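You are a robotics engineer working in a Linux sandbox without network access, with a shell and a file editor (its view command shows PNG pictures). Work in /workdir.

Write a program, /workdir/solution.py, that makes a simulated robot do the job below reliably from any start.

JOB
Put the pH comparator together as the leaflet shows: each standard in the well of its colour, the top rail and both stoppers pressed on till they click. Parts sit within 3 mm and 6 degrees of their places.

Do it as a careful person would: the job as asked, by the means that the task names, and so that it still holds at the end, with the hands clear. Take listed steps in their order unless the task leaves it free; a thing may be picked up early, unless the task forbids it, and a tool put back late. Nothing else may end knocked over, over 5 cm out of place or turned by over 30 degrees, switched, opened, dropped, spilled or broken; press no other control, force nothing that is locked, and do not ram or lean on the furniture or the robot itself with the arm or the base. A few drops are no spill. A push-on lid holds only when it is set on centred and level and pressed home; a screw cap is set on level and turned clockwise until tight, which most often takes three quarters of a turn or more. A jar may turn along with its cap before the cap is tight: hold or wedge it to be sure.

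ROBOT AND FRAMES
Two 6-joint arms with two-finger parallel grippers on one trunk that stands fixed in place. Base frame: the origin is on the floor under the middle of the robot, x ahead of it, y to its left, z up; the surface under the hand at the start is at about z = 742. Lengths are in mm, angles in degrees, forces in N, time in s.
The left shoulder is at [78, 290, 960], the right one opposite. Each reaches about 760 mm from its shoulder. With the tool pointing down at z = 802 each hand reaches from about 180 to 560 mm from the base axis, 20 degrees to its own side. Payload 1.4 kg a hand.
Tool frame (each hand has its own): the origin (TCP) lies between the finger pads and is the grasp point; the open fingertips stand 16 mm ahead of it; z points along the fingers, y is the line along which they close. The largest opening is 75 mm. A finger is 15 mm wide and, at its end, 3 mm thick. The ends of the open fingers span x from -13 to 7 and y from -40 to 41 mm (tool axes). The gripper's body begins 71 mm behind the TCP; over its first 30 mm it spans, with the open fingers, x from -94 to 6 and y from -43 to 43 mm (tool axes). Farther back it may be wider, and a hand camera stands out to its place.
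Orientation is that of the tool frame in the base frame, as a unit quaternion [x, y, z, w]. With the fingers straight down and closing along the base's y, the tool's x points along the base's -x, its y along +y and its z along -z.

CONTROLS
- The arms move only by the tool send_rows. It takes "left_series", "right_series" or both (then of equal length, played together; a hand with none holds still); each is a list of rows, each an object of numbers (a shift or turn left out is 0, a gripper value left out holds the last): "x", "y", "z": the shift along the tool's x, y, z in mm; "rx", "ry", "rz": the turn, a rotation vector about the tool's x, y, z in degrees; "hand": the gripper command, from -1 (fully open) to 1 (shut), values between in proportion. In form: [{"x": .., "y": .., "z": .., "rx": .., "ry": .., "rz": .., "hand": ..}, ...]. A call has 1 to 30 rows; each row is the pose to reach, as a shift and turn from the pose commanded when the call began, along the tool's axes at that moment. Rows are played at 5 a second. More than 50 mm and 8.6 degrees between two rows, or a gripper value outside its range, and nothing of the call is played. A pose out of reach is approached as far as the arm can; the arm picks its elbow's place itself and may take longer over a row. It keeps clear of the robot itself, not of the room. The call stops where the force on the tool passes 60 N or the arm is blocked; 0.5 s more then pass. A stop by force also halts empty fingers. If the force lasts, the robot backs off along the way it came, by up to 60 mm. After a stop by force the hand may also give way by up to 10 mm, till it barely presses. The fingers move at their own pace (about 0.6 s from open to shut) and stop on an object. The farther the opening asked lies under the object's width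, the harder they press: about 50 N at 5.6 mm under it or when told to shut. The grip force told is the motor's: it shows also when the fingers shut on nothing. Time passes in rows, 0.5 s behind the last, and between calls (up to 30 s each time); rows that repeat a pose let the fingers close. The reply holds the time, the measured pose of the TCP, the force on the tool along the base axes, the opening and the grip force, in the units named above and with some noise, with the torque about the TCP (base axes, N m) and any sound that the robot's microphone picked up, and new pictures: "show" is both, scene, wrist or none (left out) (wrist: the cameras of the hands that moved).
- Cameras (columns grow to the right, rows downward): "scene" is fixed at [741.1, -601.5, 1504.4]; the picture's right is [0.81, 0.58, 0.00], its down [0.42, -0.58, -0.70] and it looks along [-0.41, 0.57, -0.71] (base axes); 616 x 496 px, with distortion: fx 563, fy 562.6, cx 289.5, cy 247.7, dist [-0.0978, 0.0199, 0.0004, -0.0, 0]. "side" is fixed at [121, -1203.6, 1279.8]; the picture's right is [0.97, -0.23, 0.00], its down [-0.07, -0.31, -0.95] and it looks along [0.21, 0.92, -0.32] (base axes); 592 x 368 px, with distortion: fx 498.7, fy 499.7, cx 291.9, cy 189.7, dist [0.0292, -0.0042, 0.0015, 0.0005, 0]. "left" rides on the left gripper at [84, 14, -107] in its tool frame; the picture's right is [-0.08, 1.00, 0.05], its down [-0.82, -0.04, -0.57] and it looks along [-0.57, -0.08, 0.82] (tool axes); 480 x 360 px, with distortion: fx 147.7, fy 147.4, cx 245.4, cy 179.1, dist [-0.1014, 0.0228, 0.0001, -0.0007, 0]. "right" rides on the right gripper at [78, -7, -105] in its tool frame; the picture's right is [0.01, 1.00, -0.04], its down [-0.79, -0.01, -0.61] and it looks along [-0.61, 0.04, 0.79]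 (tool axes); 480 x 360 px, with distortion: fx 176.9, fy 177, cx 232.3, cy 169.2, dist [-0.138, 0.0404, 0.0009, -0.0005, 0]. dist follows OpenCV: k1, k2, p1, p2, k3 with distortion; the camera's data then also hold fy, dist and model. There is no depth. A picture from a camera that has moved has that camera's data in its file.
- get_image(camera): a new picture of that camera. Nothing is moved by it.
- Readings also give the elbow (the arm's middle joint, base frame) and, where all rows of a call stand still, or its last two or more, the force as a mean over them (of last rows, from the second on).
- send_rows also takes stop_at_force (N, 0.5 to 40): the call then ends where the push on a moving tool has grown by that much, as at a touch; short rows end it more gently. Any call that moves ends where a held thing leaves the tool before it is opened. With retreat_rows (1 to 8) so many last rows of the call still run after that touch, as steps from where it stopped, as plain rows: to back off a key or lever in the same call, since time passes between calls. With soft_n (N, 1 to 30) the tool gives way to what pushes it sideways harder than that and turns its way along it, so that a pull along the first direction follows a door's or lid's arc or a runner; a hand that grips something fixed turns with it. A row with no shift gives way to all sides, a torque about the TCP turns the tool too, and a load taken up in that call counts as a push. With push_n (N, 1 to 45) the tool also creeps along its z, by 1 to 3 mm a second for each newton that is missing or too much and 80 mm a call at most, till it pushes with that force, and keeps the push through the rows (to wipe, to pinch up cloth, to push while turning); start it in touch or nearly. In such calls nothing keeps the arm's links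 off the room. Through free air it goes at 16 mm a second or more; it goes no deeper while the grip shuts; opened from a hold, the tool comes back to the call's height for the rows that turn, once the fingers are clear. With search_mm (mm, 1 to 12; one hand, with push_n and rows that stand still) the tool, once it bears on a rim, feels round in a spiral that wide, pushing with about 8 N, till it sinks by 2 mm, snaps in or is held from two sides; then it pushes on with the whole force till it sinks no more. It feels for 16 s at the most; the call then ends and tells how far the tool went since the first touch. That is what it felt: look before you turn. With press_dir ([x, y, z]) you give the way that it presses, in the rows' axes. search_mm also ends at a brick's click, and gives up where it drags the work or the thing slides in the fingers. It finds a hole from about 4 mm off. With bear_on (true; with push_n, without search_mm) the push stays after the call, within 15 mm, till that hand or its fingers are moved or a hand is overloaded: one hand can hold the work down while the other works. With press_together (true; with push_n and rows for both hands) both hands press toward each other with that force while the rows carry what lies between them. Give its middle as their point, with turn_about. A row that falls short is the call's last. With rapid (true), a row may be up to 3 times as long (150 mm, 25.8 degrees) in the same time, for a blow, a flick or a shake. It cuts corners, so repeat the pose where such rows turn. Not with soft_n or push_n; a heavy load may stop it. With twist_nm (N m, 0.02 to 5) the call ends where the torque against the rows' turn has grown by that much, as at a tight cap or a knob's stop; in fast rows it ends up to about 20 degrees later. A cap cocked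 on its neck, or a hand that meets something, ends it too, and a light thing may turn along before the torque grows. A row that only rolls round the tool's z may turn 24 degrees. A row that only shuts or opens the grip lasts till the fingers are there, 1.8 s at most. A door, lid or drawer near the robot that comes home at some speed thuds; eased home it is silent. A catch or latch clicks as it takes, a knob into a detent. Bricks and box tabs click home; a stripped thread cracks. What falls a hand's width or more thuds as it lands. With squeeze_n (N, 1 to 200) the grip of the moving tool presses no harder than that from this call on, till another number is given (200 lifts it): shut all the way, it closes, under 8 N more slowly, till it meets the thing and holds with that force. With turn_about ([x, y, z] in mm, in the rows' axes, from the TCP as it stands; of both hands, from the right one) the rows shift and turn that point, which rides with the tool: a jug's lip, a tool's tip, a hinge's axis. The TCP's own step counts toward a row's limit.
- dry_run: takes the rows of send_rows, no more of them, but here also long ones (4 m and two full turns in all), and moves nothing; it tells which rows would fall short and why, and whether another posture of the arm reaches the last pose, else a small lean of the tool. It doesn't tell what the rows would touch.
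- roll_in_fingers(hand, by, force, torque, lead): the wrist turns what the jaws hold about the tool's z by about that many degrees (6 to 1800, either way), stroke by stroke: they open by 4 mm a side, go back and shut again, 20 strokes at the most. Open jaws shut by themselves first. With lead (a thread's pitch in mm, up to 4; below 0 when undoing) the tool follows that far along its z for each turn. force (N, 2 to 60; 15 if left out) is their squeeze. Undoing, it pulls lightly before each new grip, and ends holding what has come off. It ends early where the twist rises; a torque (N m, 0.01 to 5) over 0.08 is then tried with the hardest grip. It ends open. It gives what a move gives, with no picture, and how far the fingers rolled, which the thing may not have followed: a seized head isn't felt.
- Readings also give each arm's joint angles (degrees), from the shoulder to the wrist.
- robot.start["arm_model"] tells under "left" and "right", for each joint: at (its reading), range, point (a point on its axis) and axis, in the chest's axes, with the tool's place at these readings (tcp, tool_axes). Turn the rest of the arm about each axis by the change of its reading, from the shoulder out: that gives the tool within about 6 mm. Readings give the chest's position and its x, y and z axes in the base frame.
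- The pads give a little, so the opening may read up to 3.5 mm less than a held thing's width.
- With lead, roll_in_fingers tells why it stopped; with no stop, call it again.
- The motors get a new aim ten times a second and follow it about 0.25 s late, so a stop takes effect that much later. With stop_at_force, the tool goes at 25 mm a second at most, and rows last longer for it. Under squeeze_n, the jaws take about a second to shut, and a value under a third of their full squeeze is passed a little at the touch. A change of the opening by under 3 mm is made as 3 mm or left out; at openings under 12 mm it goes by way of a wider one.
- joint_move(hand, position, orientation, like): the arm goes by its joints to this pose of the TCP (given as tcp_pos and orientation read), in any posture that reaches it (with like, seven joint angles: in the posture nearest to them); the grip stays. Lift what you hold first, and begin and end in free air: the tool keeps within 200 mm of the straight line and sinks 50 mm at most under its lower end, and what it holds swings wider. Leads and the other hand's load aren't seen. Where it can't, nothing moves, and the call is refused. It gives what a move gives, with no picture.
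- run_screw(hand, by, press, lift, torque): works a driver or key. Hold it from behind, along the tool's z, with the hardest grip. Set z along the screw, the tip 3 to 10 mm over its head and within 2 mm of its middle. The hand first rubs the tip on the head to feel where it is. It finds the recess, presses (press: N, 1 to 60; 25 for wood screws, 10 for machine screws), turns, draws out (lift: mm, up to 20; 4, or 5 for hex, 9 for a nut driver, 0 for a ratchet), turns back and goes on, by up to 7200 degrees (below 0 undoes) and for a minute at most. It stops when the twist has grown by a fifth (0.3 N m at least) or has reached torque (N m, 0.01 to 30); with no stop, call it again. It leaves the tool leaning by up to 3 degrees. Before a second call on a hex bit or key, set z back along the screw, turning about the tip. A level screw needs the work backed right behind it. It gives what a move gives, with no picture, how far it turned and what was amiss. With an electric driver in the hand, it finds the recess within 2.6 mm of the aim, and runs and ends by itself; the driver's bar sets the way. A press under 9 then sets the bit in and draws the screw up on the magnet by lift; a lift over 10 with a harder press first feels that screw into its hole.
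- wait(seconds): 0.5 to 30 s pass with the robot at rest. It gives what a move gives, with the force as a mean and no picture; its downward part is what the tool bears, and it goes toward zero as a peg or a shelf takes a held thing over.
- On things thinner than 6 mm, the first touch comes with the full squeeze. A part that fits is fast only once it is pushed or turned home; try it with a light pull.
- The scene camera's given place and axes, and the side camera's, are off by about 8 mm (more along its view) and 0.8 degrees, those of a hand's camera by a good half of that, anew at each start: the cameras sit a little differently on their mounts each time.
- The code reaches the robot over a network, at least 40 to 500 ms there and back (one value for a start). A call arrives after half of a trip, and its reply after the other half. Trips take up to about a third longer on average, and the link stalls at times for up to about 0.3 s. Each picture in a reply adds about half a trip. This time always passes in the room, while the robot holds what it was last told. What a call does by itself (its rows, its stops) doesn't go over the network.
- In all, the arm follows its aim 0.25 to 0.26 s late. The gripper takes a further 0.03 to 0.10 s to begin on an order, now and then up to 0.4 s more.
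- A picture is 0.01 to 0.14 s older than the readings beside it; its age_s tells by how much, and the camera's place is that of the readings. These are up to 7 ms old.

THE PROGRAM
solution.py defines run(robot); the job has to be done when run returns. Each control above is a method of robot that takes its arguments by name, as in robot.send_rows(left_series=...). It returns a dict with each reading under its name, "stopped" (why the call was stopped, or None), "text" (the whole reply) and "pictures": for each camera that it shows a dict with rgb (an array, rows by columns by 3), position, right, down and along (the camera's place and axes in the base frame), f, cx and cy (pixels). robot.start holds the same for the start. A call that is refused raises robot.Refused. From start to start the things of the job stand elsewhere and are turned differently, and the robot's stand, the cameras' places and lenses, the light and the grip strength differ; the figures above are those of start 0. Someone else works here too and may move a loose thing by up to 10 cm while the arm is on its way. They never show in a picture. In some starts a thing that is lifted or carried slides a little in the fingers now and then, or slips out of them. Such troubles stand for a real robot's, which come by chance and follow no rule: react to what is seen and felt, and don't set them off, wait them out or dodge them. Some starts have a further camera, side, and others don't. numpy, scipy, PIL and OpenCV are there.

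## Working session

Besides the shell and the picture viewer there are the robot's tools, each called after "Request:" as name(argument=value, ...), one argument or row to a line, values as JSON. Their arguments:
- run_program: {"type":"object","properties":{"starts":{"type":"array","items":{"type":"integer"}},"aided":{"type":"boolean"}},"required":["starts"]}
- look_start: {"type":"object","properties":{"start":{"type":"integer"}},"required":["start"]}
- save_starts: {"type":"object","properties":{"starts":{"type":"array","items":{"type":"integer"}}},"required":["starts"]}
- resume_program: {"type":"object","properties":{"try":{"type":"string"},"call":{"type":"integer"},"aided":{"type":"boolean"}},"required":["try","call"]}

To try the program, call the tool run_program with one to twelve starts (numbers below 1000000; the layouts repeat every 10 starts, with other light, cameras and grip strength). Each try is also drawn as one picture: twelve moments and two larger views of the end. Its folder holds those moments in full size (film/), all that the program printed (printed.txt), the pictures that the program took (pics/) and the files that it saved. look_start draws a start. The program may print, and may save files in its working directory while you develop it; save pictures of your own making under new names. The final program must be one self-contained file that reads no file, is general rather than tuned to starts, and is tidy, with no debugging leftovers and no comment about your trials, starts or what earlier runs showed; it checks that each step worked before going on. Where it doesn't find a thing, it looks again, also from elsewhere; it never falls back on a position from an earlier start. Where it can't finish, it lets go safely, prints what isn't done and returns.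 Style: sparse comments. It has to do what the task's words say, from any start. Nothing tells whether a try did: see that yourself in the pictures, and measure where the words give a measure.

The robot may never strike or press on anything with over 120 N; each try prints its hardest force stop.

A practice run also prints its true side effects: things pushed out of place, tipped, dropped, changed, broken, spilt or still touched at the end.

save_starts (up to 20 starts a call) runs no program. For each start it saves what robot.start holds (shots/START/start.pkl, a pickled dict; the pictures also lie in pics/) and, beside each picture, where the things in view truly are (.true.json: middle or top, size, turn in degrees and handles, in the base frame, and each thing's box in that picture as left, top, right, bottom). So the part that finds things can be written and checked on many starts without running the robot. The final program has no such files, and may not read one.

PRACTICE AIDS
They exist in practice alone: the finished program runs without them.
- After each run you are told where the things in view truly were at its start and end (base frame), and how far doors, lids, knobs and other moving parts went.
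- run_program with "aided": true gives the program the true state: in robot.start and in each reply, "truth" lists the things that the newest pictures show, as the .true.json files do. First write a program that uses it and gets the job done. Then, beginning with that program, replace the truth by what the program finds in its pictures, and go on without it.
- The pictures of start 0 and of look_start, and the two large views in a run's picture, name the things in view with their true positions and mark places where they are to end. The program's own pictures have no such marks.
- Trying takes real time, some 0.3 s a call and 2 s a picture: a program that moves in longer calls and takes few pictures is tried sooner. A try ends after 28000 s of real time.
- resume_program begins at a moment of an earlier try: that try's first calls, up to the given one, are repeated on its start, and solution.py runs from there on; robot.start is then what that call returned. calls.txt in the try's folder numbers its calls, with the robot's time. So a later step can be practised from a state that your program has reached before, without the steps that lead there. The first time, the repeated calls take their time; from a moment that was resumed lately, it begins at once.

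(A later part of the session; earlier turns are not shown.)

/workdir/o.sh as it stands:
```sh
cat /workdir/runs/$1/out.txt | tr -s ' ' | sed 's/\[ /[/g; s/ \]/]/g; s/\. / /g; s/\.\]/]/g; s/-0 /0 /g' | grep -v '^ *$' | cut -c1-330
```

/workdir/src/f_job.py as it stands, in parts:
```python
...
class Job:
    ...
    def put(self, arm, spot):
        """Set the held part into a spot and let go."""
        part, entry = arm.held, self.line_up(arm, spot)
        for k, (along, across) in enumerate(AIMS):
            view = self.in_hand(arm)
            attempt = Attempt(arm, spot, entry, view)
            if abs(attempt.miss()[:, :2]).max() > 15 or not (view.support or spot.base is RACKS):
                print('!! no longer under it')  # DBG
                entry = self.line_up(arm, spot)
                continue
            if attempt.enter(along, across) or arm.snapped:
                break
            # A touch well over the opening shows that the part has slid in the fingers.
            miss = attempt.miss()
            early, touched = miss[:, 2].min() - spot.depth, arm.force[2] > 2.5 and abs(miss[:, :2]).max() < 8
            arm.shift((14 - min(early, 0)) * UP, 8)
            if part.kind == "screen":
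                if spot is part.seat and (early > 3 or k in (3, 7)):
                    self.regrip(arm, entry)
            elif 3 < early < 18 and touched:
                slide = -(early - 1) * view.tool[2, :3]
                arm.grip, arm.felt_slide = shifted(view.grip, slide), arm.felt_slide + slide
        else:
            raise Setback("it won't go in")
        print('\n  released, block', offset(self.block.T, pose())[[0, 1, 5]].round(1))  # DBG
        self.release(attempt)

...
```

```bash
cd /workdir && cat src/d_arm.py
```

```text
# ---------------------------------------------------------------- arms

JOINTS = [0, 1, 3, 4, 5, 6]
TRUNK = Box(-200, 148, -417, 417, -180, -85)
HULL = [(60, 0, -150), (75, 0, -110), (-44, 38, -60), (-44, -38, -60), (-44, 0, -146)]


class Linkage:
    """Closed-form kinematics of one arm in the base frame, for single poses or stacks of them."""

    def __init__(self, model, chest):
        self.rest, self.limits = np.array(model["at"])[JOINTS], np.array(model["range"])[JOINTS].T
        P, A = np.array(model["point"])[JOINTS] + chest, np.array(model["axis"])[JOINTS]
        R = Rotation.from_matrix(np.transpose(model["tool_axes"])).as_matrix()
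        self.chest, self.foot, self.swing = chest, P[0], heading(P[3] - P[0])
        out = about(2, self.swing)[:, 0]
        wrist = P[4] + A[4] * ((P[5] - P[4]) @ A[4])
        self.wrist = (wrist - model["tcp"] - chest) @ R
        self.links = np.diff([(p - P[0]) @ (out + 1j * UP) for p in (*P[:4], wrist)])
        self.sign = np.sign([A[0, 2], *(A[1:4] @ np.cross(UP, out)), A[4] @ out, -A[5] @ R[:, 2]])
        self.bend = self.wrist_angles(self.swing, R)
        self.limits[0, 2] = self.rest[2] - np.angle(self.links[1] / self.links[2], deg=True) + 7

    @staticmethod
    def wrist_angles(swing, R):
        M = about(2, -swing) @ R @ DOWN
        return np.degrees(np.stack([np.arctan2(M[..., 0, 2], M[..., 2, 2]), -np.arcsin(np.clip(M[..., 1, 2], -1, 1)),
                                    np.arctan2(M[..., 1, 0], M[..., 1, 1])], -1))

    def chain(self, q, stretch=0):
        """Upper arm, forearm and wrist link as complex numbers, outward + i * up."""
        d = (q - self.rest) * self.sign
        pitches = np.radians(np.cumsum(d[..., 1:4], -1))
        return self.links[1:] * (1 + stretch / abs(self.links[1:])) * np.exp(-1j * pitches)

    def ends(self, q, stretch=0):
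        """Where the upper arm, the forearm and the wrist link end."""
        w = (self.links[0] + self.chain(q, stretch).cumsum(-1))[..., None]
        out = about(2, self.swing + ((q - self.rest) * self.sign)[..., :1])[..., 0]
        return self.foot + out * w.real + UP * w.imag

    def forward(self, q, stretch=0):
        d = (q - self.rest) * self.sign
        R = (about(2, self.swing + d[..., 0]) @ about(1, self.bend[0] + d[..., 1:4].sum(-1))
             @ about(0, self.bend[1] + d[..., 4]) @ about(2, self.bend[2] + d[..., 5]) @ DOWN)
        return pose(self.ends(q, stretch)[..., 2, :] - R @ self.wrist, R)

    def inverse(self, T, stretch=0):
        upper, fore, last = self.links[1:] * (1 + stretch / abs(self.links[1:]))
        w = T[..., :3, 3] + T[..., :3, :3] @ self.wrist - self.foot
        bend = wrap(self.wrist_angles(heading(w), T[..., :3, :3]) - self.bend)
        z = np.hypot(w[..., 0], w[..., 1]) + 1j * w[..., 2] - self.links[0]
        z = z - last * np.exp(-1j * np.radians(bend[..., 0]))
        cosine = (abs(z) ** 2 + abs(upper) ** 2 - abs(fore) ** 2) / (2 * abs(z) * abs(upper))
        elbow = z / abs(z) * abs(upper) * np.exp(1j * np.arccos(np.clip(cosine, -1, 1)))
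        a, b = -np.angle(elbow / upper, deg=True), -np.angle((z - elbow) / fore, deg=True)
        d = np.stack([heading(w) - self.swing, a, b - a, bend[..., 0] - b, bend[..., 1], bend[..., 2]], -1)
        return self.rest + d * self.sign

    def loads(self, q):
        """Rough gravity torques on the joints, N m."""
        upper, fore, last = np.moveaxis(self.chain(q).real, -1, 0) / 1000
        lean = -0.4 * np.sin(np.radians(self.bend[1] + (q[..., 4] - self.rest[4]) * self.sign[4]))
        shoulder = 30 * upper + 19 * (fore + last)
        return np.stack([0 * last, shoulder, 19 * (fore + last), 19 * last, lean, 0 * last], -1) * self.sign

    def room(self, q):
        """Degrees left to the nearest joint limit; fewer near full stretch, the trunk or the shoulder."""
        hand = apply(self.forward(q), HULL)
        trunk = TRUNK.distance(np.concatenate([hand, self.ends(q)], -2) - self.chest) - 55
        shoulder = norm(hand - self.foot - 60 * UP, axis=-1) - 108
        left = np.minimum((q - self.limits[0]) * [1, 1, 0.4, 1, 1, 1], self.limits[1] - q)
        return np.concatenate([left, trunk / 3, shoulder / 3], -1).min(-1)


# An arm's unknowns: joint zeros, backlash, sag, link lengths, camera mount, stand and the kit's scale.
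ZERO, PLAY, SAG, STRETCH, MOUNT, STAND, SCALE = np.s_[0:6, 6:12, 12:18, 18:21, 21:27, 27:33, 33]
GUESS = np.r_[[0] * 6, 0.17, 0.1, 0.05, 0.05, 0.1, 0.08, 0, 0.08, 0, 0.5, 0.85, 0, [0] * 13, 1.0, 0, 1.02]
DOUBT = np.r_[2, 2, 2, 3, 3, 3, [0.06] * 6, 0.01, 0.07, 0.12, 0.3, 0.4, 0.01, [1.2] * 3, [4] * 3, [0.5] * 3,
              20, 20, 15, 0.5, 0.6, 3, 0.05]
JITTER = np.diag(np.square([0.5, 0.5, 0.5, 0.14, 0.14, 0.14]))
# How far each joint trails its command, in degrees: by itself, and more for each N m that it bears.
DRAG, LOAD_DRAG = np.array([[0.42, 0.47, 0.68, 0.8, 0.86, 0.8], [0, 0.12, 0.05, 0, 1.15, 0]])
# How far each joint gives to a N m, and the share of the arm's weight that the motors leave unborne.
GIVE, DROOP = np.degrees(1 / np.array([80, 80, 80, 10, 10, 10])), 0.045
ROW_KEYS = ("x", "y", "z", "rx", "ry", "rz")


class Arm:
    """One arm: a self-calibrating model of where it truly is, and moves that allow for joint friction."""

    def __init__(self, robot, side):
        self.robot, self.side = robot, side
        self.linkage = Linkage(robot.start["arm_model"][side], np.array(robot.start["chest position"]))
        self.x, self.spread, self.sightings = GUESS.copy(), np.diag(DOUBT ** 2), []
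        self.kit = pose()
        self.trim, self.lag = np.zeros(6), np.zeros(6)
        self.held, self.grip, self.felt_slide = None, None, np.zeros(3)
        self.snapped, self.shunned = False, []
        self.read(robot.start)
        self.command, self.synced = self.reading, False
        self.bracket = inv(self.reading) @ View(robot.start["pictures"][side]).T

    def read(self, reply):
        def get(key):
            return np.array(reply[f"{self.side}_{key}"], float)

        told = pose(get("tcp_pos"), Rotation.from_quat(get("orientation")).as_matrix())
        q = get("joint angles")[JOINTS]
        r, A = jacobian(lambda x: np.r_[(x - q) / 0.04, offset(self.linkage.forward(x), told) / 0.08], q)
        self.q = q - np.linalg.lstsq(A, r, rcond=None)[0]
        self.reading = self.linkage.forward(self.q)
        self.gap, self.force, self.reply = float(get("finger_gap")), get("wrist_force"), reply
        self.listen(reply)

    def listen(self, reply):
        heard = " ".join(row for row in reply["text"].splitlines() if row.startswith("heard"))
        self.snapped |= "snap" in heard or "click" in heard

    def call(self, control, **arguments):
        try:
            self.read(getattr(self.robot, control)(**arguments))
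            hitch = self.reply["stopped"] or "out of reach" * ("out of reach" in self.reply["text"])
        except self.robot.Refused as refusal:
            hitch = str(refusal)
        if hitch:
            self.command, self.synced = self.reading, False
        if self.held:
            self.held.T = self.tool @ self.grip
            if not self.clasps(self.held):
                self.held, hitch = None, "the part slipped out"
        if hitch:
            raise Setback(f"{self.side} hand: {hitch}")

    def tool_at(self, q, lag, x):
        true = q + x[ZERO] - x[PLAY] * lag + x[SAG] * self.linkage.loads(q)
        T = inv(nudged(self.kit, x[STAND])) @ self.linkage.forward(true, x[STRETCH])
        T[..., :3, 3] /= x[SCALE]
        return T

    def camera_on_tool(self, x):
        T = nudged(self.bracket, x[MOUNT])
        T[:3, 3] /= x[SCALE]
        return T

    @property
    def tool(self):
        return self.tool_at(self.q, self.lag, self.x)

    @property
    def foot(self):
        return apply(inv(nudged(self.kit, self.x[STAND])), self.linkage.foot) / self.x[SCALE]

    def joints_for(self, T):
        T = nudged(self.kit, self.x[STAND]) @ pose(T[..., :3, 3] * self.x[SCALE], T[..., :3, :3])
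        q = self.linkage.inverse(T, self.x[STRETCH]) - self.x[ZERO]
        return q - self.x[SAG] * self.linkage.loads(q - self.x[SAG] * self.linkage.loads(q))

    def room(self, T):
        return self.linkage.room(self.joints_for(T))

    # -- seeing

    def hand_mask(self, view):
        mask, back = np.zeros_like(view.mask), inv(nudged(self.bracket, self.x[MOUNT]))

        def fill(points, grow):
            u = view.lens(apply(back, points))[:, None] + grow * circle(0, 1, 8)[:, :2]
            cv2.fillConvexPoly(mask, cv2.convexHull(u.reshape(-1, 2).round().astype(np.int32)), 255)

        for side, k in itertools.product((-1, 1), range(len(FINGER) - 1)):
            fill([(x, side * (self.gap / 2 + t), z) for z, x0, x1, thick in FINGER[k:k + 2]
                  for x in (x0, x1) for t in (0, thick)], 2.5 + 1.5 * k)
        fill(grid((-90, 10), np.linspace(-47, 47, 5), (-62, -101)).T, 9)
        fill(grid((-70, -15), (-30, 30), (-100, -130, -150)).T, 9)
        return mask

    def predict(self, q, lag, T):
        """How far camera pose T is from the model's, and the model's derivative by its unknowns."""
        r, A = jacobian(lambda x: offset(T, self.tool_at(q, lag, x) @ self.camera_on_tool(x)), self.x, 1e-4)
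        return r, -A

    def look(self, block, parts):
        """Take a picture, find the camera's pose from block and board, and learn from it."""
        reply = self.robot.get_image(camera=self.side)
        self.listen(reply)
        view = View(reply["pictures"][self.side])
        view.mask = self.hand_mask(view)
        view.T = guess = self.tool @ self.camera_on_tool(self.x)
        A = self.predict(self.q, self.lag, guess)[1]
        spread = A @ self.spread @ A.T + JITTER
        seen = locate_camera(view, spread, block, parts, len(self.sightings) < 8)
        if seen:
            soften = inv(np.eye(6) + seen[0] @ JITTER)
            self.learn((self.q, self.lag, guess, soften @ seen[0], soften @ seen[1]))
        view.tool = view.T @ inv(self.camera_on_tool(self.x))
        view.error = offset(view.tool, self.tool)
        return view

    def learn(self, sighting):
        self.sightings.append(sighting)
        anew = len(self.sightings) <= 12
        for _ in range(3 if anew else 1):
            H = np.diag(DOUBT ** -2.0) if anew else inv(self.spread)
            b = H @ (GUESS - self.x) * anew
            for q, lag, T, info, pull in self.sightings if anew else [sighting]:
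                r, A = self.predict(q, lag, T)
                H, b = H + A.T @ info @ A, b + A.T @ (info @ r + pull)
            self.spread = inv(H)
            self.x = self.x + self.spread @ b

    # -- moving

    def send(self, commands, gap=None):
        """Play joint commands as rows. Rows count from the last commanded pose, so that is tracked."""
        commands = np.clip(commands, self.linkage.limits[0] + 1, self.linkage.limits[1] - 1)
        poses = [self.command]
        for T in self.linkage.forward(commands):
            last, d = poses[-1], offset(T, poses[-1])
            n = 1 + int(max(norm(d[:3]) / 48, norm(d[3:]) / 8.3))
            poses += [nudged(last, d * (k + 1) / n) for k in range(n)]
        hand = {} if gap is None else {"hand": float(np.clip(1 - gap / 37.5, -1, 1))}
        for first in range(1, len(poses), 30):
            steps = [offset(inv(self.command) @ T, pose()) for T in poses[first:first + 30]]
            steps = [np.r_[s[:3].round(1), s[3:].round(2)] for s in steps]
            rows = [dict(zip(ROW_KEYS, map(float, s)), **hand) for s in steps]
            self.command = self.command @ nudged(pose(), steps[-1])
            self.call("send_rows", **{self.side + "_series": rows})
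            trail = self.linkage.inverse(self.command) - self.q
            self.lag = np.where(abs(trail) > 0.5 * self.drag(self.q), np.sign(trail), self.lag)

    def drag(self, q):
        return DRAG + LOAD_DRAG * abs(self.linkage.loads(q))

    def sync(self, q=None):
        """Give an absolute command, after which the commanded pose is known exactly."""
        q = np.clip(self.q if q is None else q, self.linkage.limits[0] + 3, self.linkage.limits[1] - 3)
        T = self.linkage.forward(q)
        p, quat = T[:3, 3].round(1), Rotation.from_matrix(T[:3, :3]).as_quat().round(3)
        self.command, self.synced = pose(p, Rotation.from_quat(quat).as_matrix()), True
        like = np.insert(q, 2, 0).tolist()
        self.call("joint_move", hand=self.side, position=p.tolist(), orientation=quat.tolist(), like=like)

    def within_limits(self, q):
        if (q < self.linkage.limits[0] + 1).any() or (q > self.linkage.limits[1] - 1).any():
            raise Setback(f"the {self.side} hand can't get there")
        return q

    def lead(self, path, way, gap=None):
        """Take the joints along path, commanding each ahead by its drag in the way that it turns."""
        ahead = way * (self.drag(path) + self.x[PLAY]) - DROOP * GIVE * self.linkage.loads(path)
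        self.send(np.pad(path + ahead + self.trim, ((0, 2), (0, 0)), "edge"), gap)

    def follow(self, path, gap=None):
        way, last = np.zeros_like(path), self.q - self.x[PLAY] * self.lag
        for k, q in enumerate(path):
            way[k] = np.sign(q - last) * (abs(q - last) > 0.06)
            last = np.where(way[k], q, last)
        for k in range(len(path) - 2, -1, -1):
            way[k] = np.where(way[k], way[k], way[k + 1])
        for k in range(len(path)):
            way[k] = np.where(way[k], way[k], way[k - 1] if k else self.lag)
        self.lead(path, way, gap)

    def arc(self, A, B, pace):
        """Joint path from tool pose A to B that sweeps round the arm's foot; pace is units a row."""
        a, b = A[:3, 3] - self.foot, B[:3, 3] - self.foot
        sweep = wrap(heading(b) - heading(a))
        b, twist = about(2, -sweep) @ b, offset(pose(R=about(2, -sweep) @ B[:3, :3]), A)[3:]
        qa, qb = self.joints_for(A), self.within_limits(self.joints_for(B))
        n = int(max(norm(B[:3, 3] - A[:3, 3]), 6 * (norm(twist) + abs(sweep)), 6 * abs(qb - qa)[5]) / pace * 1.5) + 2
        t = np.arange(1, n + 1) / n
        t = t * t * (3 - 2 * t)
        T = self.tool_at(qa + t[:, None] * (qb - qa), 0, self.x)
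        p = self.foot + (about(2, sweep * t) @ (a + t[:, None] * (b - a))[..., None])[..., 0]
        for share in (1, 0.5, 0):
            path = self.joints_for(shifted(T, share * (p - T[:, :3, 3])))
            if self.linkage.room(path).min() > min(2, self.linkage.room(qa), self.linkage.room(qb)) - 0.5:
                break
        return path

    def move(self, *goals, pace=35, gap=None):
        stops = [self.tool, *goals]
        self.follow(np.concatenate([self.arc(A, B, pace) for A, B in zip(stops, goals)]), gap)

    def shift(self, d, pace):
        self.move(shifted(self.tool, d), pace=pace)

    def levers(self, q, point):
        """How a point of the tool's frame moves with each joint, units a degree."""
        return jacobian(lambda q: apply(self.tool_at(q, 0, self.x), point), q)[1]

    def settle(self, T, points, tolerance, most=np.inf, sunk=np.inf):
        """Come down on pose T until these points of the tool's frame are within tolerance of their places.

        Small corrections make the joints stick and jump, so each try lifts off and brings all of them in sliding.
        False if something is in the way, so that a try bears on it or misses by over most, or if one ends sunk too low.
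        """
        q, trim = self.within_limits(self.joints_for(T)), self.trim
        J = self.levers(q, np.mean(points, axis=0))
        back = np.r_[1, 1.8 * np.sign(J[2, 1:3]), 0, 0, 1.4]
        back[3:5] = np.clip(np.linalg.solve(J[:2, 3:5], -J[:2] @ back), -6, 6)
        for k in range(9):
            self.lead(q + np.outer((1, 1, 1, 1, 0.75, 0.5, 0.25, 0), back), np.outer([1] * 3 + [-1] * 5, np.sign(back)))
            off = apply(T, points) - apply(self.tool, points)
            miss = norm(off * [1, 1, 0.5], axis=1).max()
            print(round(miss, 1), end=' ')  # DBG
            if miss < tolerance * (1 + 0.1 * k):
                break
            if miss > most or self.force[2] > 4.5 or off[:, 2].min() > sunk or self.snapped:
                self.trim = trim
                return False
            self.trim = np.clip(self.trim + (q - self.q + self.x[PLAY] * self.lag) / min(k + 1.5, 3), -2, 2)
        return miss < 3 * tolerance

    def press(self, point, most):
        """Bear straight down with a point of the tool, harder and harder until something snaps, then ease off.

        The soft arm can't rest far behind its command, so the higher forces come as strokes that return at once.
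        """
        start = base = self.linkage.inverse(self.command)
        height = apply(self.tool, point)[2]
        for force in range(4, most + 1, 4):
            command = start - GIVE * force * np.degrees(self.levers(self.q, point)[2]) / 1000
            lead, step = (norm((self.linkage.forward(command) - T)[:3, 3]) for T in (self.reading, self.command))
            if lead < 190:
                self.send([*np.linspace(base, command, 4)[1:], command])
                base = command
            else:
                stroke = np.linspace(base, command, int(step / 44) + 2)
                self.send([*stroke[1:], *stroke[::-1]])
            print('   ', force, round(lead), self.force, apply(self.tool, point).round(1), self.snapped)  # DBG
            if self.snapped or apply(self.tool, point)[2] < height - 10 - force / 2.2:
                break
        self.send(np.linspace(base, start, 8)[1:])

    def fingers(self, gap):
        self.call("send_rows", **{self.side + "_series": [{"hand": float(np.clip(1 - gap / 37.5, -1, 1))}] * 2})

    def clasps(self, part):
        half = part.half_width(self.grip[1])
        return abs(self.gap + 0.6 - 2 * half * self.x[SCALE]) < 1.2 + 0.1 * half

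    def hold(self, part, error):
        """Note a part as held. The pads centre and align it; what it is off the planned grip along them stays."""
        print('gap', self.gap, 'off', error[:3, 3].round(1))  # DBG
        self.held, self.felt_slide = part, np.zeros(3)
        self.grip = nudged(pose(), offset(error, pose()) * [1, 0, 1, 0, 1, 0]) @ self.grip

    def hang(self, T):
        """How far the hand and its load reach below the tool's origin."""
        X = hand_points(self, self.gap)
        if self.held:
            X = np.r_[X, apply(self.grip, self.held.corners)]
        return T[2, 3] - apply(T, X)[:, 2].min()

    def above(self, T, height):
        """T raised till the hand and its load clear a height, and drawn in as far as the arm's reach asks."""
        T = shifted(T, UP * max(0, height + self.hang(T) - T[2, 3]))
        inward = (self.foot - T[:3, 3]) * [1, 1, 0]
        T = shifted(T, np.outer(range(0, 80, 3), inward / norm(inward)))
        return T[np.minimum(self.joints_for(T)[:, 2] - self.linkage.limits[0, 2], 8).argmax()]

    def rise(self):
        """Go straight up out of whatever the hand is in, and on over the top of everything."""
        high = self.above(self.tool, SAFE_Z)
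        climb = high[2, 3] - self.tool[2, 3]
        if climb > 8:
            steps = [self.above(self.tool, SAFE_Z - d) for d in np.linspace(climb, 0, int(climb / 8) + 2)[1:]]
            self.follow(self.joints_for(np.array(steps)))

    def travel(self, T, gap=None):
        """Go to T over the top of everything."""
        self.rise()
        if not self.synced:
            self.sync()
        self.trim = np.zeros(6)
        self.move(self.above(T, SAFE_Z), T, gap=gap)

    def park(self):
        """Draw back to the arm's own side, high over the bench."""
        side = np.sign(self.linkage.foot[1])
        self.sync(self.linkage.inverse(pose(self.linkage.foot + [190, 170 * side, 50], aim(40 * side))))

    def viewpoints(self, target, heights, rolls=(0,), sides=(0,)):
        """Reachable tool poses whose camera has target in the free part of its picture."""
        yaw, pitch, roll, ahead, side, height = grid(range(-100, 101, 20), (-20, -10, 0, 15, 30, 45), rolls,
                                                     (2, 10, 18), sides, heights)
        R = aim(heading(target - self.foot) + yaw, pitch, roll)
        ray = (R @ about(1, -ahead) @ about(0, side))[:, :, 2]
        eye = target + ray * ((height - target[2]) / np.minimum(ray[:, 2], -0.1))[:, None]
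        T = pose(eye - R @ self.camera_on_tool(self.x)[:3, 3], R)
        good = (self.room(T) > 6) & (T[:, 2, 3] > SAFE_Z + 16) & (norm(T[:, :2, 3] - self.foot[:2], axis=1) > 190)
        return T[good], eye[good], np.c_[yaw, pitch, ahead][good]
```

```bash
cd /workdir && for d in runs/046_start*; do echo -n "$d: "; sh o.sh $(basename $d) | grep -o 'released, block \[.*\]' | sed 's/released, block //' | tr -s ' ' | tr '\n' ' '; echo; done | cut -c1-420
```

```text
runs/046_start120: [-0.1 0 -0] [-0.4 0.2 -0] [-0.4 0.1 -0] [-0.3 0.1 -0.1] [-0.5 0.2 0] [-0.5 0.1 0] [-0.5 0.1 0] [-0.6 -0.1 0] [-0.6 0.2 0] [-0.5 0.1 0] [-0.7 0 -0] [-0.3 0 -0.1] [-0.3 0 -0.1] [-0.2 0 -0.1] 
runs/046_start121: [3.6 4.9 0.1] [4.5 9.6 0.5] [4.4 9.7 0.5] [5.2 9.2 0.4] [5.1 9.1 0.3] [5.1 9 0.4] [5.2 8.9 0.4] [5.2 8.9 0.4] [5 8.9 0.3] [5.9 8.9 0.4] [9.6 10.3 -0.8] [19.6 6.5 -0.8] [20.1 5.7 -0.7] [19.8 6 -0.7] [19.7 5.7 -0.9] 
runs/046_start130: [0.1 -0.2 -0.1] [0.1 -0.1 0] [0 -0.1 0] [0.1 -0.2 -0] [0.2 -0.2 0] [0.2 -0.2 0] [0.2 -0.1 0] [0.1 -0.3 0] [0 -0.1 -0] [0.1 -0.2 -0] [-0.1 0 -0] [0.2 -0.1 -0] [-0.1 -0.2 -0.1] [0.1 -0.1 0] 
runs/046_start131: [0.1 0 -0.1] [0 0.4 -0.1] [0.3 -0.1 -0.1] [0.3 -0.1 0.1] [0.6 -0.3 -0.1] [0.8 -0.4 -0.1] [0.6 -0.3 -0.1] [1.2 -0.2 -0.1] [0.9 0 -0.2] [2 0.4 -0.5] [2.2 0.3 -0.4] [2.4 0.5 -0.5] [1.3 0 -0.2] [1.8 0.2 -0.5] 
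runs/046_start132: [0.1 -0.1 -0] [0.3 0 -0] [0.1 0 -0] [0.4 0 -0] [0.4 -0.1 -0] [2.9 -0.9 0.5] [0.3 -0.1 0] [0.2 0.1 0] [0.3 0.1 0.1] [0.2 0.2 -0] [0.3 0.1 0] [0.4 0.2 0] [1.1 -0.3 -0.2] [1.1 -0.2 -0.3] [1.1 -0.3 -0.3] 
runs/046_start133: [1.3 0.8 -0.2] [11.9 2.3 2.4] [12.9 2.4 2.6] [12.7 2.7 2.8] [14.9 1.5 3.1] [18.8 0.8 2.6] [21.6 -5.7 1.7] [28.5 -6.3 -0] [30.9 -6.8 -1.1] [31.4 -6.6 -1.4] [32.5 -6.6 -1.9] [32.9 -6.5 -2.2] [33.9 -5.8 -2.3] [39.3 -4.7 -3.5] [39.1 -4.8 -3.6] 
runs/046_start134: [0.2 0.2 -0] [-0.1 -0.1 -0] [-0.1 -0.3 0.1] [0.3 -0.3 0] [0 -0.5 0] [0 -0.4 0.1] [0 -0.4 0.1] [0 -0.4 0.1] [-0.1 -0.1 0.1] [-0.1 -0.1 0.1] [0.1 -0.3 0.1] [1.8 -1.3 0] [2.1 -1.4 -0.2] [2.2 -1.3 -0.2] [2 -1.5 -0.1] 
runs/046_start135: [0 0 0] [0.1 0 0.1] [0.2 -0.1 0] [0.2 0 0] [0.3 0 -0] [0.4 -0.3 0] [0.4 -0.2 0.1] [0.1 -0.5 0] [0.5 -0.3 -0.2] [0.9 -0.4 -0.2] [0.5 -0.4 -0.3] [0.7 -0.4 -0.2] [0.7 -0.2 -0.2] [0.7 -0.3 -0.1] 
runs/046_start136: [0.7 0.4 0] [-0.8 0.4 0.2] [-0.6 0.3 0.2] [-0.4 0.4 0.2] [-0.4 0.2 0.2] [-0.1 0.5 0.2] [-0.3 0.2 0.2] [-0.6 0.2 0.2] [-0.6 0.8 0.2] [-0.6 0.5 0.3] [-0.7 0.3 0.2] [-0.3 0.5 0.4] [-0.3 0.3 0.4] [-0.1 0.2 0.4] 
runs/046_start137: [0 -0.4 -0.1] [-0.8 0.5 0.1] [-0.6 0.4 0.2] [-0.7 0.4 0.1] [-0.7 0.4 0.1] [-0.6 0.6 0.2] [-0.1 0.7 0.1] [0.2 0.8 0.1] [-0.3 0.8 0] [0.3 0.5 0.1] [0.7 0.4 0.2] [2.4 -0.7 -0.3] [2.5 -0.4 -0.3] [2.6 -0.5 -0.3] 
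runs/046_start138: [-0.1 -0.2 -0] [0 -0.3 -0] [0 -0.1 -0] [0.5 -0.3 -0.1] [0.1 -0.1 -0] [0.3 -0.1 -0] [0.2 -0.2 -0] [0.1 -0.4 -0] [0.1 -0.2 -0] [0.3 -0.3 -0] [0.2 0 -0] [0.3 0 -0.1] [0.1 -0.3 -0.2] [0.4 -0.3 -0.1] 
runs/046_start139: [0 0.3 0.1] [-2 -0.4 -0.3] [-1.8 -0.7 -0.3] [-1.4 -1.1 -0.3] [-1.9 -0.6 -0.3] [-1.8 -0.7 -0.3] [-1.7 -0.7 -0.3] [-1.7 -0.8 -0.3] [-1.7 -0.5 -0.3] [-1.8 -0.5 -0.3] [-1.7 -1.1 -0.3] [-1.8 -1 -0.3] [-1.7 -1 -0.3] [-1.8 -0.8 -0.3] [-1.6 -0.9 -0.3] 
```

```bash
cd /workdir && sh o.sh 046_start133 | cut -c1-220 | head -90; cat src/e_plan.py | head -80
```

```text
opal screen right 27 22 1.5 check [-0.3 -0.1 -0.3] 0.55 0.74 1.1 gap 2.9 off [-1.6 0.6 -0.8]
 lean 27 5.5 2.1 
 in hand [0.5 0 0.1 0.3 -0.5 0.3] 0.56 0.7 2.2 0.9 at [0.8 0.7 22.1 0.9 0.7 21.8] rub [1.4 0 18.2 1.6 0 19] 
 in hand [0.5 0.1 0.1 0.1 -0.4 0.4] 0.61 0.68 1.0 0.7 at [1.3 0 21.8 1.4 0 21.3] rub [1.4 0 17.1 1.2 0 18] 
 released, block [1.3 0.8 -0.2]
 lifts [-0.5 0.3] 0.49 0.73
purple standard left 27 27 relay 0.7 check [-0.7 0 0] 0.62 0.61 1.5 1.3 gap 12.9 off [-1 -0.4 -1.9]
 lean 0 0.4 
 in hand [0 -0.3 0 0.3 0 -0.1] 0.5 0.59 1.4 1.8 1.1 1.1 1.1 at [-1.4 -0.5 15.6] then [-1 -0.8 7.4] 12 [-0.2 -0.2 1] then [0.1 -1.6 -0.2] 12 [0.4 -0.7 3.1] 
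 released, block [11.9 2.3 2.4]
found [-30 73 36] 0 0
purple standard right 45 10 1.6 check [-0.2 -0.3 -0] 0.61 0.71 1.8 1.1 gap 13.1 off [-0.4 -0.7 -1]
 lean 0 3.1 2.5 1.1 
 in hand [-0.3 -0.4 -0.1 0.2 -0.2 -0.1] 0.5 0.69 1.8 0.6 at [-0.3 0.1 21.2] then [6.6 1.3 18.4] 18 [-1.3 0.4 2.6] 
 in hand [-0.5 -0.3 0.1 -0.3 -0.5 0.1] 0.47 0.71 0.8 1.1 1.3 0.4 at [-1.4 0.3 22] then [-0.5 0.6 14.5] 18 [0.3 0.2 2] then [0.3 0.5 -0.1] 18 [-0.4 0.6 2.1] 
 released, block [12.9 2.4 2.6]
 lifts [-0.1 -0.1] 0.59 0.72
blue standard left 50 20 1.4 check [-0.2 -0.1 0] 0.57 0.61 1.0 gap 12.8 off [0.6 -0.6 0.9]
 lean 0 1.7 
 in hand [0.4 -0.6 0.3 0.4 0.1 -0.2] 0.51 0.64 1.7 1.0 1.0 0.1 at [-0.7 0.5 21.5] then [-0.8 0.6 12.1] 18 [0.7 -0.5 1.5] then [-0.1 0.3 -1.3] 18 [0.8 0.1 2.8] 
 released, block [12.7 2.7 2.8]
 lifts [-0.1 -0.1] 0.55 0.65
teal standard left 50 11 1.9 check [-0.6 0.1 0] 0.56 0.61 0.9 gap 12.8 off [1 -0.9 -0]
 lean 0 2.5 1.6 
 in hand [0 -0.8 0.3 -0.2 -0.2 0.1] 0.47 0.65 2.8 1.5 0.8 at [-1.6 0.1 22.2] then [4.1 -2.6 18.2] 18 [1.3 -0.6 4.3] 
 in hand [0 -0.8 0.4 -0.1 -0.4 0.1] 0.47 0.62 1.4 0.8 at [-1.8 0.5 20] then [-1.1 0.3 12.7] 18 [1.4 0.2 1.5] then [-0.6 -0.4 -0.2] 18 [-0.9 -0.2 2.1] 
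 released, block [14.9 1.5 3.1]
 lifts [-0.2 -0.2] 0.51 0.67
green standard left 45 10 1.6 check [-0.2 0 -0] 0.56 0.54 0.4 gap 12.9 off [0 0 -0.3]
 lean 0 4.0 1.1 
 in hand [0.3 0.4 0.2 0.4 0 -0.2] 0.51 0.69 1.2 2.4 2.6 1.4 2.3 1.1 at [-0.2 0.7 22.6] then [7.8 -2.6 18.5] 18 [0.2 -0.6 3.8] 
 in hand [0.3 0.3 0.2 0.3 0 -0.1] 0.47 0.66 3.1 0.7 at [-1.4 0.6 22.7] then [-0.6 -0.2 17.1] 18 [0.1 0.4 3.8] 
 in hand [0.1 -0.1 0.4 0.1 -0.3 -0] 0.41 0.69 0.7 at [-0.8 -0.1 21.6] then [-1.1 -0.3 14] 18 [0.1 0.1 1.3] then [-0.6 -0.6 -0] 18 [-0.6 0.6 0.7] 
 released, block [18.8 0.8 2.6]
 lifts [-0.2 -0.2] 0.47 0.65
yellow standard left 45 8 0.8 check [-0.4 0.3 -0] 0.58 0.57 0.4 gap 12.9 off [1 -0.5 0]
 lean 0 0.8 
 in hand [-0.1 0.1 0.1 0.2 -0.3 -0.1] 0.5 0.69 1.6 0.9 at [-0.4 0.2 20.2] then [5.6 -2.9 18.9] 18 [-0.6 -0.4 4] 
 in hand [-0.2 -0.3 0.1 -0.1 -0.3 0.1] 0.46 0.67 1.1 0.5 at [-1.5 0.9 20.8] then [-0.2 -0.1 17.7] 18 [-0.3 0.5 3.2] 
 in hand [-0.2 -0.1 0.1 0.2 -0.3 -0.1] 0.49 0.65 0.7 at [-1.5 -0.4 20.8] then [0.5 -1.7 18.3] 18 [-1.3 -1 3.1] 
 in hand [-0.3 -0.1 0.1 0.3 -0.4 -0.2] 0.47 0.64 3.5 2.3 1.5 2.1 1.4 1.2 at [-1.2 1.4 19.6] then [1.3 0.2 8.4] 18 [-0.8 1 -0.3] then [4.3 -0.7 0.9] 18 [0.6 -0.6 3.4] 
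 released, block [21.6 -5.7 1.7]
 lifts [-0.3 -0.3] 0.55 0.68
orange standard left 45 8 0.7 check [-0.6 0 0] 0.56 0.61 1.9 0.8 gap 12.9 off [0.5 0.4 0.5]
 lean 0 1.5 
 in hand [-0.1 -0.2 0.2 -0.2 -0.2 0.1] 0.44 0.68 0.7 at [-0.3 -0.3 21.3] then [1.8 -1.3 18.5] 18 [-0.9 0.1 3.3] 
 in hand [-0.1 -0.2 0.2 -0.2 -0.2 0.1] 0.49 0.69 2.1 1.3 1.0 1.6 0.7 at [-1.4 -0.1 22.4] then [0.3 -0.3 13.4] 18 [0.2 -0.7 2.2] then [3.1 -0.9 0.3] 18 [-1 -0.1 2.8] 
 released, block [28.5 -6.3 -0]
 lifts [-0.2 -0.2] 0.58 0.67
red standard left 45 10 0.3 check [0 -0.2 0] 0.55 0.58 0.8 gap 12.9 off [0.3 -1 0.5]
 lean 0 0.6 
 in hand [0 -0.5 0.3 0 -0.3 0] 0.46 0.66 0.7 at [-0.8 0.5 20.5] then [-0.2 0.3 13] 18 [0.7 0.3 1.1] then [1 0.3 0.1] 18 [-0.2 0.5 1.5] 
 released, block [30.9 -6.8 -1.1]
 lifts [0 -0] 0.55 0.64
top rail left 28 29 1.6 check [0 0.4 0] 0.55 0.56 1.1 gap 17.7 off [-1.2 0.1 -0.6]
 lean 24 4.0 0.8 
 in hand [0 -0.2 0.2 0.2 -0.3 -0] 0.38 0.69 1.3 0.5 at [0.5 0.4 12.4 -0.1 0.4 11.9] then [1 0.4 7.9 0.9 0.4 6.9] 9 [-0.8 0.8 1.2] 
 released, block [31.4 -6.6 -1.4]
 lifts [0.7 1.1] 0.57 0.74
1.8 1.9 1.1 << 421 send_rows heard: snap >>
 4 70 [0.5 1.7 6.4] [36.8 -2.7 78.8] True
middle cell right 45 7 1.3 check [-0.6 -0.4 -0] 0.34 0.65 1.8 0.3 gap 17.3 off [0 -0.1 -0.2]
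 lean 0 0.9 
 in hand [0 -0.2 0 -0.1 0.1 0.1] 0.46 0.65 1.2 0.6 at [-1.1 0.1 15.7] then [-0.6 -0.1 9] 12 [-0.1 0.5 1.7] then [0.7 0.2 0.7] 12 [-0.1 1 3.2] 
 released, block [32.5 -6.6 -1.9]
 lifts [0.1 0.1] 0.47 0.67
outer cell right 50 9 1.8 check [0.3 0.1 0] 0.31 0.56 1.4 1.2 gap 17.5 off [-0.2 -0.2 0.2]
 lean 0 1.8 
 in hand [0.6 0.1 0.3 0.2 0.1 -0.1] 0.46 0.61 1.0 1.1 2.0 1.2 0.6 at [-1.3 -0.1 15.5] then [-0.9 0.6 5.6] 12 [-0.1 -1.8 1.5] then [-0.4 0.8 0.6] 12 [-0.1 -0.1 1.5] 
 released, block [32.9 -6.5 -2.2]
 lifts [0 -0] 0.5 0.67
middle stopper right 39 8 1.9 check [0.3 -0.1 0] 0.58 0.66 1.8 0.9 gap 19.2 off [0.2 -0.3 0.3]
 lean 0 0.7 
 in hand [0.2 0 0.2 0.1 0 -0] 0.43 0.69 1.0 2.9 1.7 2.2 1.4 1.1 at [-0.3 -0.2 11.7] then [0.7 0 1.1] 7 [5.3 3.9 0.3] then [5.9 3.3 0.8] 7 [-4.9 -2.2 3.8] 
 released, block [33.9 -5.8 -2.3]
 lifts [1.2 1.2] 0.52 0.64
1.1 4 62 [-1 -0.1 6] [4.7 11.1 69.2] False
 8 95 [0 -0.6 11.2] [3.1 11.2 67.3] False
 12 127 [0 -0.1 15.7] [1.6 11.9 65.3] False
<< 506 send_rows heard: snap >>
 16 156 [0.1 -0.5 20.3] [-1.4 13.3 60.5] True
outer stopper left 33 7 0.9 check [0.8 0.3 -0] 0.6 0.59 1.0 gap 19.4 off [0.9 0.3 1.4]
 lean 0 1.5 
 in hand [-0.3 -0.5 -0.1 0.2 0 -0] 0.56 0.65 2.1 0.9 0.7 at [-0.7 0.8 8.9] then [0.5 0.2 1.1] 7 [1.2 -0.7 1.9] then [1 0 0.9] 7 [-2.9 0.9 2.2] 
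 released, block [39.3 -4.7 -3.5]
 lifts [0.8 0.8] 0.36 0.64
 lifts [1.1 1.1] 0.49 0.7
2.7 1.5 1.6 1.1 4 52 [-4.4 0.5 5.6] [5.6 70.7 68.6] False
 8 80 [-1.3 0.2 9.9] [4.3 70.9 66.9] False
<< 544 send_rows heard: snap >>
# ---------------------------------------------------------------- planning

# For each kind: the height that the fingers reach down from, and how deep under it they may pinch.
PINCHES = {"screen": (56, (12,)), "standard": (57, (7, 9.5)), "rail": (20.2, (5.5,)), "cell": (48.3, (7, 10)),
           "stopper": (18.5, (5.3,)), "bottle": (36.6, (6.5,))}
MIDDLE = np.array([-100, 0, 0])
# Where on its rests or the racks the rail can lie on its side with room under it for a finger, and its yaw there.
BEDS = [((-138.4, 19, 11.4), 0), ((-145, 268, 14.4), 0), ((-5, 299, 14.4), 90)]


class Spot:
    """A place for a part on the block or the board, at some depth under the opening that leads to it.

    entries are the poses, in the spot's frame, in which the part may be let go; rest is the one that it then takes.
    """

    def __init__(self, base, local, depth, entries, rest=np.eye(4), price=12):
        self.base, self.local, self.depth, self.price = base, local, depth, price
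        self.entries, self.rest = entries.reshape(-1, 4, 4), rest
        self.over = max(OVER_Z - local[2, 3], depth + 14)

    @property
    def T(self):
        return self.base.T @ self.local


def turns(part):
    """The turns that leave a part as it is."""
    return pose(R=about(2, np.arange(0, 360, 10 if part.round else 180)))


def tipped(part, *angles):
    """The part's poses when tipped over the lower edge of its body, to all sides."""
    edge = np.array([(np.sign(a) * part.solids[0].hi[0], 0, part.solids[0].lo[2]) for a in angles])
    return turns(part)[:, None] @ pose(edge, about(1, angles)) @ pose(-edge)


def hand_points(arm, gap):
    points = []
    for z in (16, 11, 5, -1, -7, -15, -25, -35, -45, -53, -60):
        x0, x1, thick = (np.interp(-z, -FINGER[:, 0], FINGER[:, k]) for k in (1, 2, 3))
        ys = np.outer((-1, 1), (gap / 2, gap / 2 + thick)).ravel()
        points.append(grid(np.linspace(x0, x1, 2 + int((x1 - x0) / 9)), ys, (z,)).T)
    points += [grid(np.linspace(-94, 7, 8), np.linspace(-45, 45, 7), (-65,)).T, grid((-94, 7), (-45, 0, 45), (-101,)).T,
               grid((-75, -13), (-30, 30), (-140, -200)).T, grid((25, 45), (-12, 12), (-100,)).T,
               grid(*[(-15, 0, 15)] * 3).T + arm.bracket[:3, 3] + [6, 0, -6]]
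    return np.concatenate(points) / arm.x[SCALE]


def clearance(X, things):
    """For each set of points, the least distance to the things, the bench and the leaflet behind it."""
    d = np.minimum(X[..., 2] - TABLE_Z, 0.85 * (165 + 0.6 * X[..., 2] - X[..., 0]))
    low = X[..., 2] < SAFE_Z + 10
    if low.any():
        P = X[low]
        middle, span = P.mean(0), norm(P - P.mean(0), axis=1).max() + 20
        near = [BOARD] + [thing for thing in things if thing.distance(middle) < span]
        d[low] = np.min([d[low]] + [thing.distance(P) for thing in near], axis=0)
    return d.min(-1)


def pinching(point, R, depth):
    """Tool poses that have a point between the pads, depth behind their tips."""
    return pose(point - (R @ np.c_[2 - 0.364 * depth, 0 * depth, 16 - depth][..., None])[..., 0], R)


def top_grips(part):
    """Holds from over the part's top, or over the face that a rolled rail turns up."""
    top, depths = PINCHES[part.kind]
    frame = upper_face(part)[0] @ pose((3.5 - top) * UP) if part.kind == "rail" and tilt(part.T) > 45 else part.T
    pitches = -20, -10, 0, 8, 15, 21, 27, 33, 39, 45, 50
    pitch, depth, along = grid(pitches, depths, (0,) if part.round else range(-90, 91, 15))
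    holds = pinching(np.c_[0 * along, along, top - depth], aim(90, pitch), depth)
    price = ((pitch - 15) / 15) ** 2 + 0.3 * (max(depths) - depth) + (along / 30) ** 2
    # A rail on its side is held in another way from its other end.
    for table in np.split(frame @ turns(part)[:, None] @ holds, 1 if abs(frame[:3, 2] @ part.T[:3, 2]) > 0.5 else 2):
        yield table, price


def fallen_grips(part):
```

```bash
cd /workdir && for d in runs/046_start* runs/045_start*; do sh o.sh $(basename $d) | grep -B1 -A2 regrip | cut -c1-250 | sed "s/^/$(basename $d) /"; done
```

```text
046_start121  in hand [0.2 1.4 0 0.5 0 -0.2] 0.61 0.56 1.2 1.0 at [0.7 -2.9 29.2 1.1 -3.1 21.1] way -1 [-0.9 -2.4 23.1 -0.9 -2.6 15.1] pull [0.9 -1.8 17.7 0.6 -1.9 14] pull [2.6 0 18 1.9 0 15.6] gap 2.8 off [0.8 -2.4 0.1]
046_start121 regrip [0.8 -2.4 0.1 0.4 0.3 -0.1] 
046_start121  in hand [-0.2 1.4 0 0.7 0 -0.2] 0.61 0.52 0.9 at [0.7 -0.8 30.2 0.4 -1 21.6] way -1 [-0.4 -0.6 22.5 -0.2 -0.8 14.8] pull [0.7 1.5 16.7 0.4 1.5 12.8] pull [2.5 5.4 12.9 1.9 5.4 12.6] 
046_start121  released, block [3.6 4.9 0.1]
046_start130  in hand [0.7 -0.4 0.2 -0.2 -0.7 0.4] 0.69 0.7 2.7 1.9 at [0.4 2.4 31 0.3 2.6 24.2] way -7 [1.8 2.4 29.5 1 2.5 24] gap 3.4 off [3 2.8 4.2]
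046_start130 regrip [3 2.8 4.2 -0.7 0.4 0.1] 
046_start130  in hand [0.7 0.2 -0.2 0.1 -0.1 0.2] 0.74 0.72 0.8 at [0.2 5.7 30.1 0.8 5.9 22] way -7 [-0.8 4.7 20.1 -0.1 4.8 12.8] pull [-0.2 1 11 -0.5 1 11.9] then [0.2 0.8 -0.6 -0.2 0.8 0] 18 [0.7 0 0.5] 
046_start130  released, block [0.1 -0.2 -0.1]
046_start137  in hand [0.8 -0.3 0.1 0.2 -0.2 0.2] 0.72 0.73 4.3 2.6 2.6 2.5 2.3 at [0.6 3.2 31.5 0.4 3.2 25.6] way -7 [3.8 3.7 32.2 2.8 3.8 25.4] gap 2.9 off [6.2 5.6 9.2]
046_start137 regrip [6.2 5.6 9.2 -1.3 0.5 0.6] 
046_start137  in hand [-0.6 -0.3 0.3 0.2 -0.2 0.1] 0.72 0.74 2.6 1.8 1.6 2.1 0.5 at [0.3 5.4 27.7 0.9 5.5 20.6] way -7 [0 5.7 20.7 1.1 5.9 12.8] pull [-0.7 1 9.5 0 1 10.9] then [-0.9 2.3 -0.1 0.1 2.3 0.9] 18 [1.1 -0.8 2.7] 
046_start137  released, block [0 -0.4 -0.1]
045_start120  in hand [0.4 -0.4 -0.5 -0.3 0.6 0.3] 0.61 0.47 3.8 6.1 5.8 4.5 3.9 3.0 3.0 2.5 3.2 at [0.2 5.7 31.8 1.5 5.9 22.4] way -7 [2.1 5.9 31.7 3.7 6.2 22] gap 3.0 off [-16.3 -6.9 -16.3]
045_start120 regrip [-16.3 -6.9 -16.3 2 -3.1 -1] 
045_start120  in hand [-0.1 -0.4 -0.1 -0.4 0.3 0.2] 0.44 0 !! no longer under it
045_start120  lean 3 1.2 lean 3 1.2 
```

```bash
cd /workdir && grep -n "def locate_camera" -A62 src/c_vis.py
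```

```text
122:def locate_camera(view, spread, block, parts, thorough):
123-    """Fit view.T, whose covariance is spread, and the block's place on the board to their edges.
124-
125-    Returns what the picture tells about the camera, as an information matrix and vector, or None.
126-    """
127-    T0, B0 = view.T, block.T
128-
129-    def poses(v):
130-        return nudged(B0, np.r_[v[6:8], 0, 0, 0, v[8]]), nudged(T0, v[:6])
131-
132-    def fit(reaches, loose, slid, points=(), pixels=()):
133-        prior, v = inv(block_diag(spread + loose, block.spread + np.diag([slid, slid, slid / 3]) ** 2)), np.zeros(9)
134-
135-        def solve(residual):
136-            r, A = jacobian(lambda x: residual(*poses(x)).ravel(), v)
137-            return v - np.linalg.solve(A.T @ A + prior, A.T @ r + prior @ v), A.T @ A + prior
138-
139-        for _ in range(4 if len(points) else 0):
140-            v = solve(lambda B, T: view.project(apply(B @ inv(B0), points), T) - pixels)[0]
141-        for reach in reaches:
142-            B, view.T = poses(v)
143-            a = Matches(view, block.at(B), parts + [RACKS], reach)
144-            b = Matches(view, RACKS, parts + [block.at(B)], reach)
145-            v, info = solve(lambda B, T: np.r_[a.residual(B, T), b.residual(RACKS.T, T)])
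146-        view.T = T0
147-        support = min((a.weight.sum() + b.weight.sum()) / (len(a.X) + len(b.X) + 20),
148-                      (a.weight.sum() + 50) / (len(a.X) + 50))
149-        return support - 0.03 * (len(points) > 0), v, inv(info), spread + loose
150-
151-    fits, wide = [fit((3, 2, 2), 0, 0)], (6, 5, 4, 3, 2, 2, 2)
152-    if thorough or fits[0][0] < 0.5:
153-        E = seen_edges(view, block, parts)
154-        both = np.r_[E, seen_edges(view, RACKS, parts + [block])]
155-        if len(both) > 40:
156-            fits.append(fit(wide, np.diag([1.5] * 3 + [0.7] * 3) ** 2, 0, *best_shift(view, both)))
157-        if len(E) > 100:
158-            fits.append(fit(wide, 0, 5, *best_shift(view, E)))
159-    if thorough or max(f[0] for f in fits) < 0.45:
160-        rings = find_rings(view, apply(B0, RINGS[3]), 170, range(-60, 61, 2))
161-        if rings:
162-            fits.append(fit(wide, 0, 0 if thorough else 50, apply(B0, RINGS[list(rings)]), list(rings.values())))
163-    view.support, v, spreads, prior = max(fits, key=lambda f: f[0])
164-    if view.support < (0.4 if thorough else 0.34):
165-        view.support = 0
166-        return None
167-    (block.T, view.T), block.spread = poses(v), spreads[6:, 6:] + np.diag([0.1, 0.1, 0.03]) ** 2
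168-    return inv(spreads[:6, :6]) - inv(prior), inv(spreads[:6, :6]) @ v[:6]
169-
170-
171-def hue_strength(rgb, hue):
172-    a, b = rgb[..., 0] - (rgb[..., 1] + rgb[..., 2]) / 2, 0.866 * (rgb[..., 1] - rgb[..., 2])
173-    c, s = float(np.cos(np.radians(hue))), float(np.sin(np.radians(hue)))
174-    return np.maximum(0, a * c + b * s - 1.3 * np.abs(b * c - a * s))
175-
176-
177-def find_rings(view, centre, half, yaws):
178-    """Seek the row of coloured wells on the level plane round centre: {ring's index: pixel}."""
179-    step, pad = 1.5, 90
180-    g = np.arange(-half, half, step)
181-    u = view.project(np.stack(np.broadcast_arrays(centre[0] + g[:, None], centre[1] + g, centre[2]), -1))
182-    top = view.sample(u) * view.clear(u)[..., None]
183-    r = np.hypot(*np.mgrid[-12:13, -12:13]) * step
184-    ring, rest = np.exp(-0.5 * ((r - 9.5) / 2.5) ** 2), 2.0 * (r < 4) + ((r > 14) & (r < 18))
```

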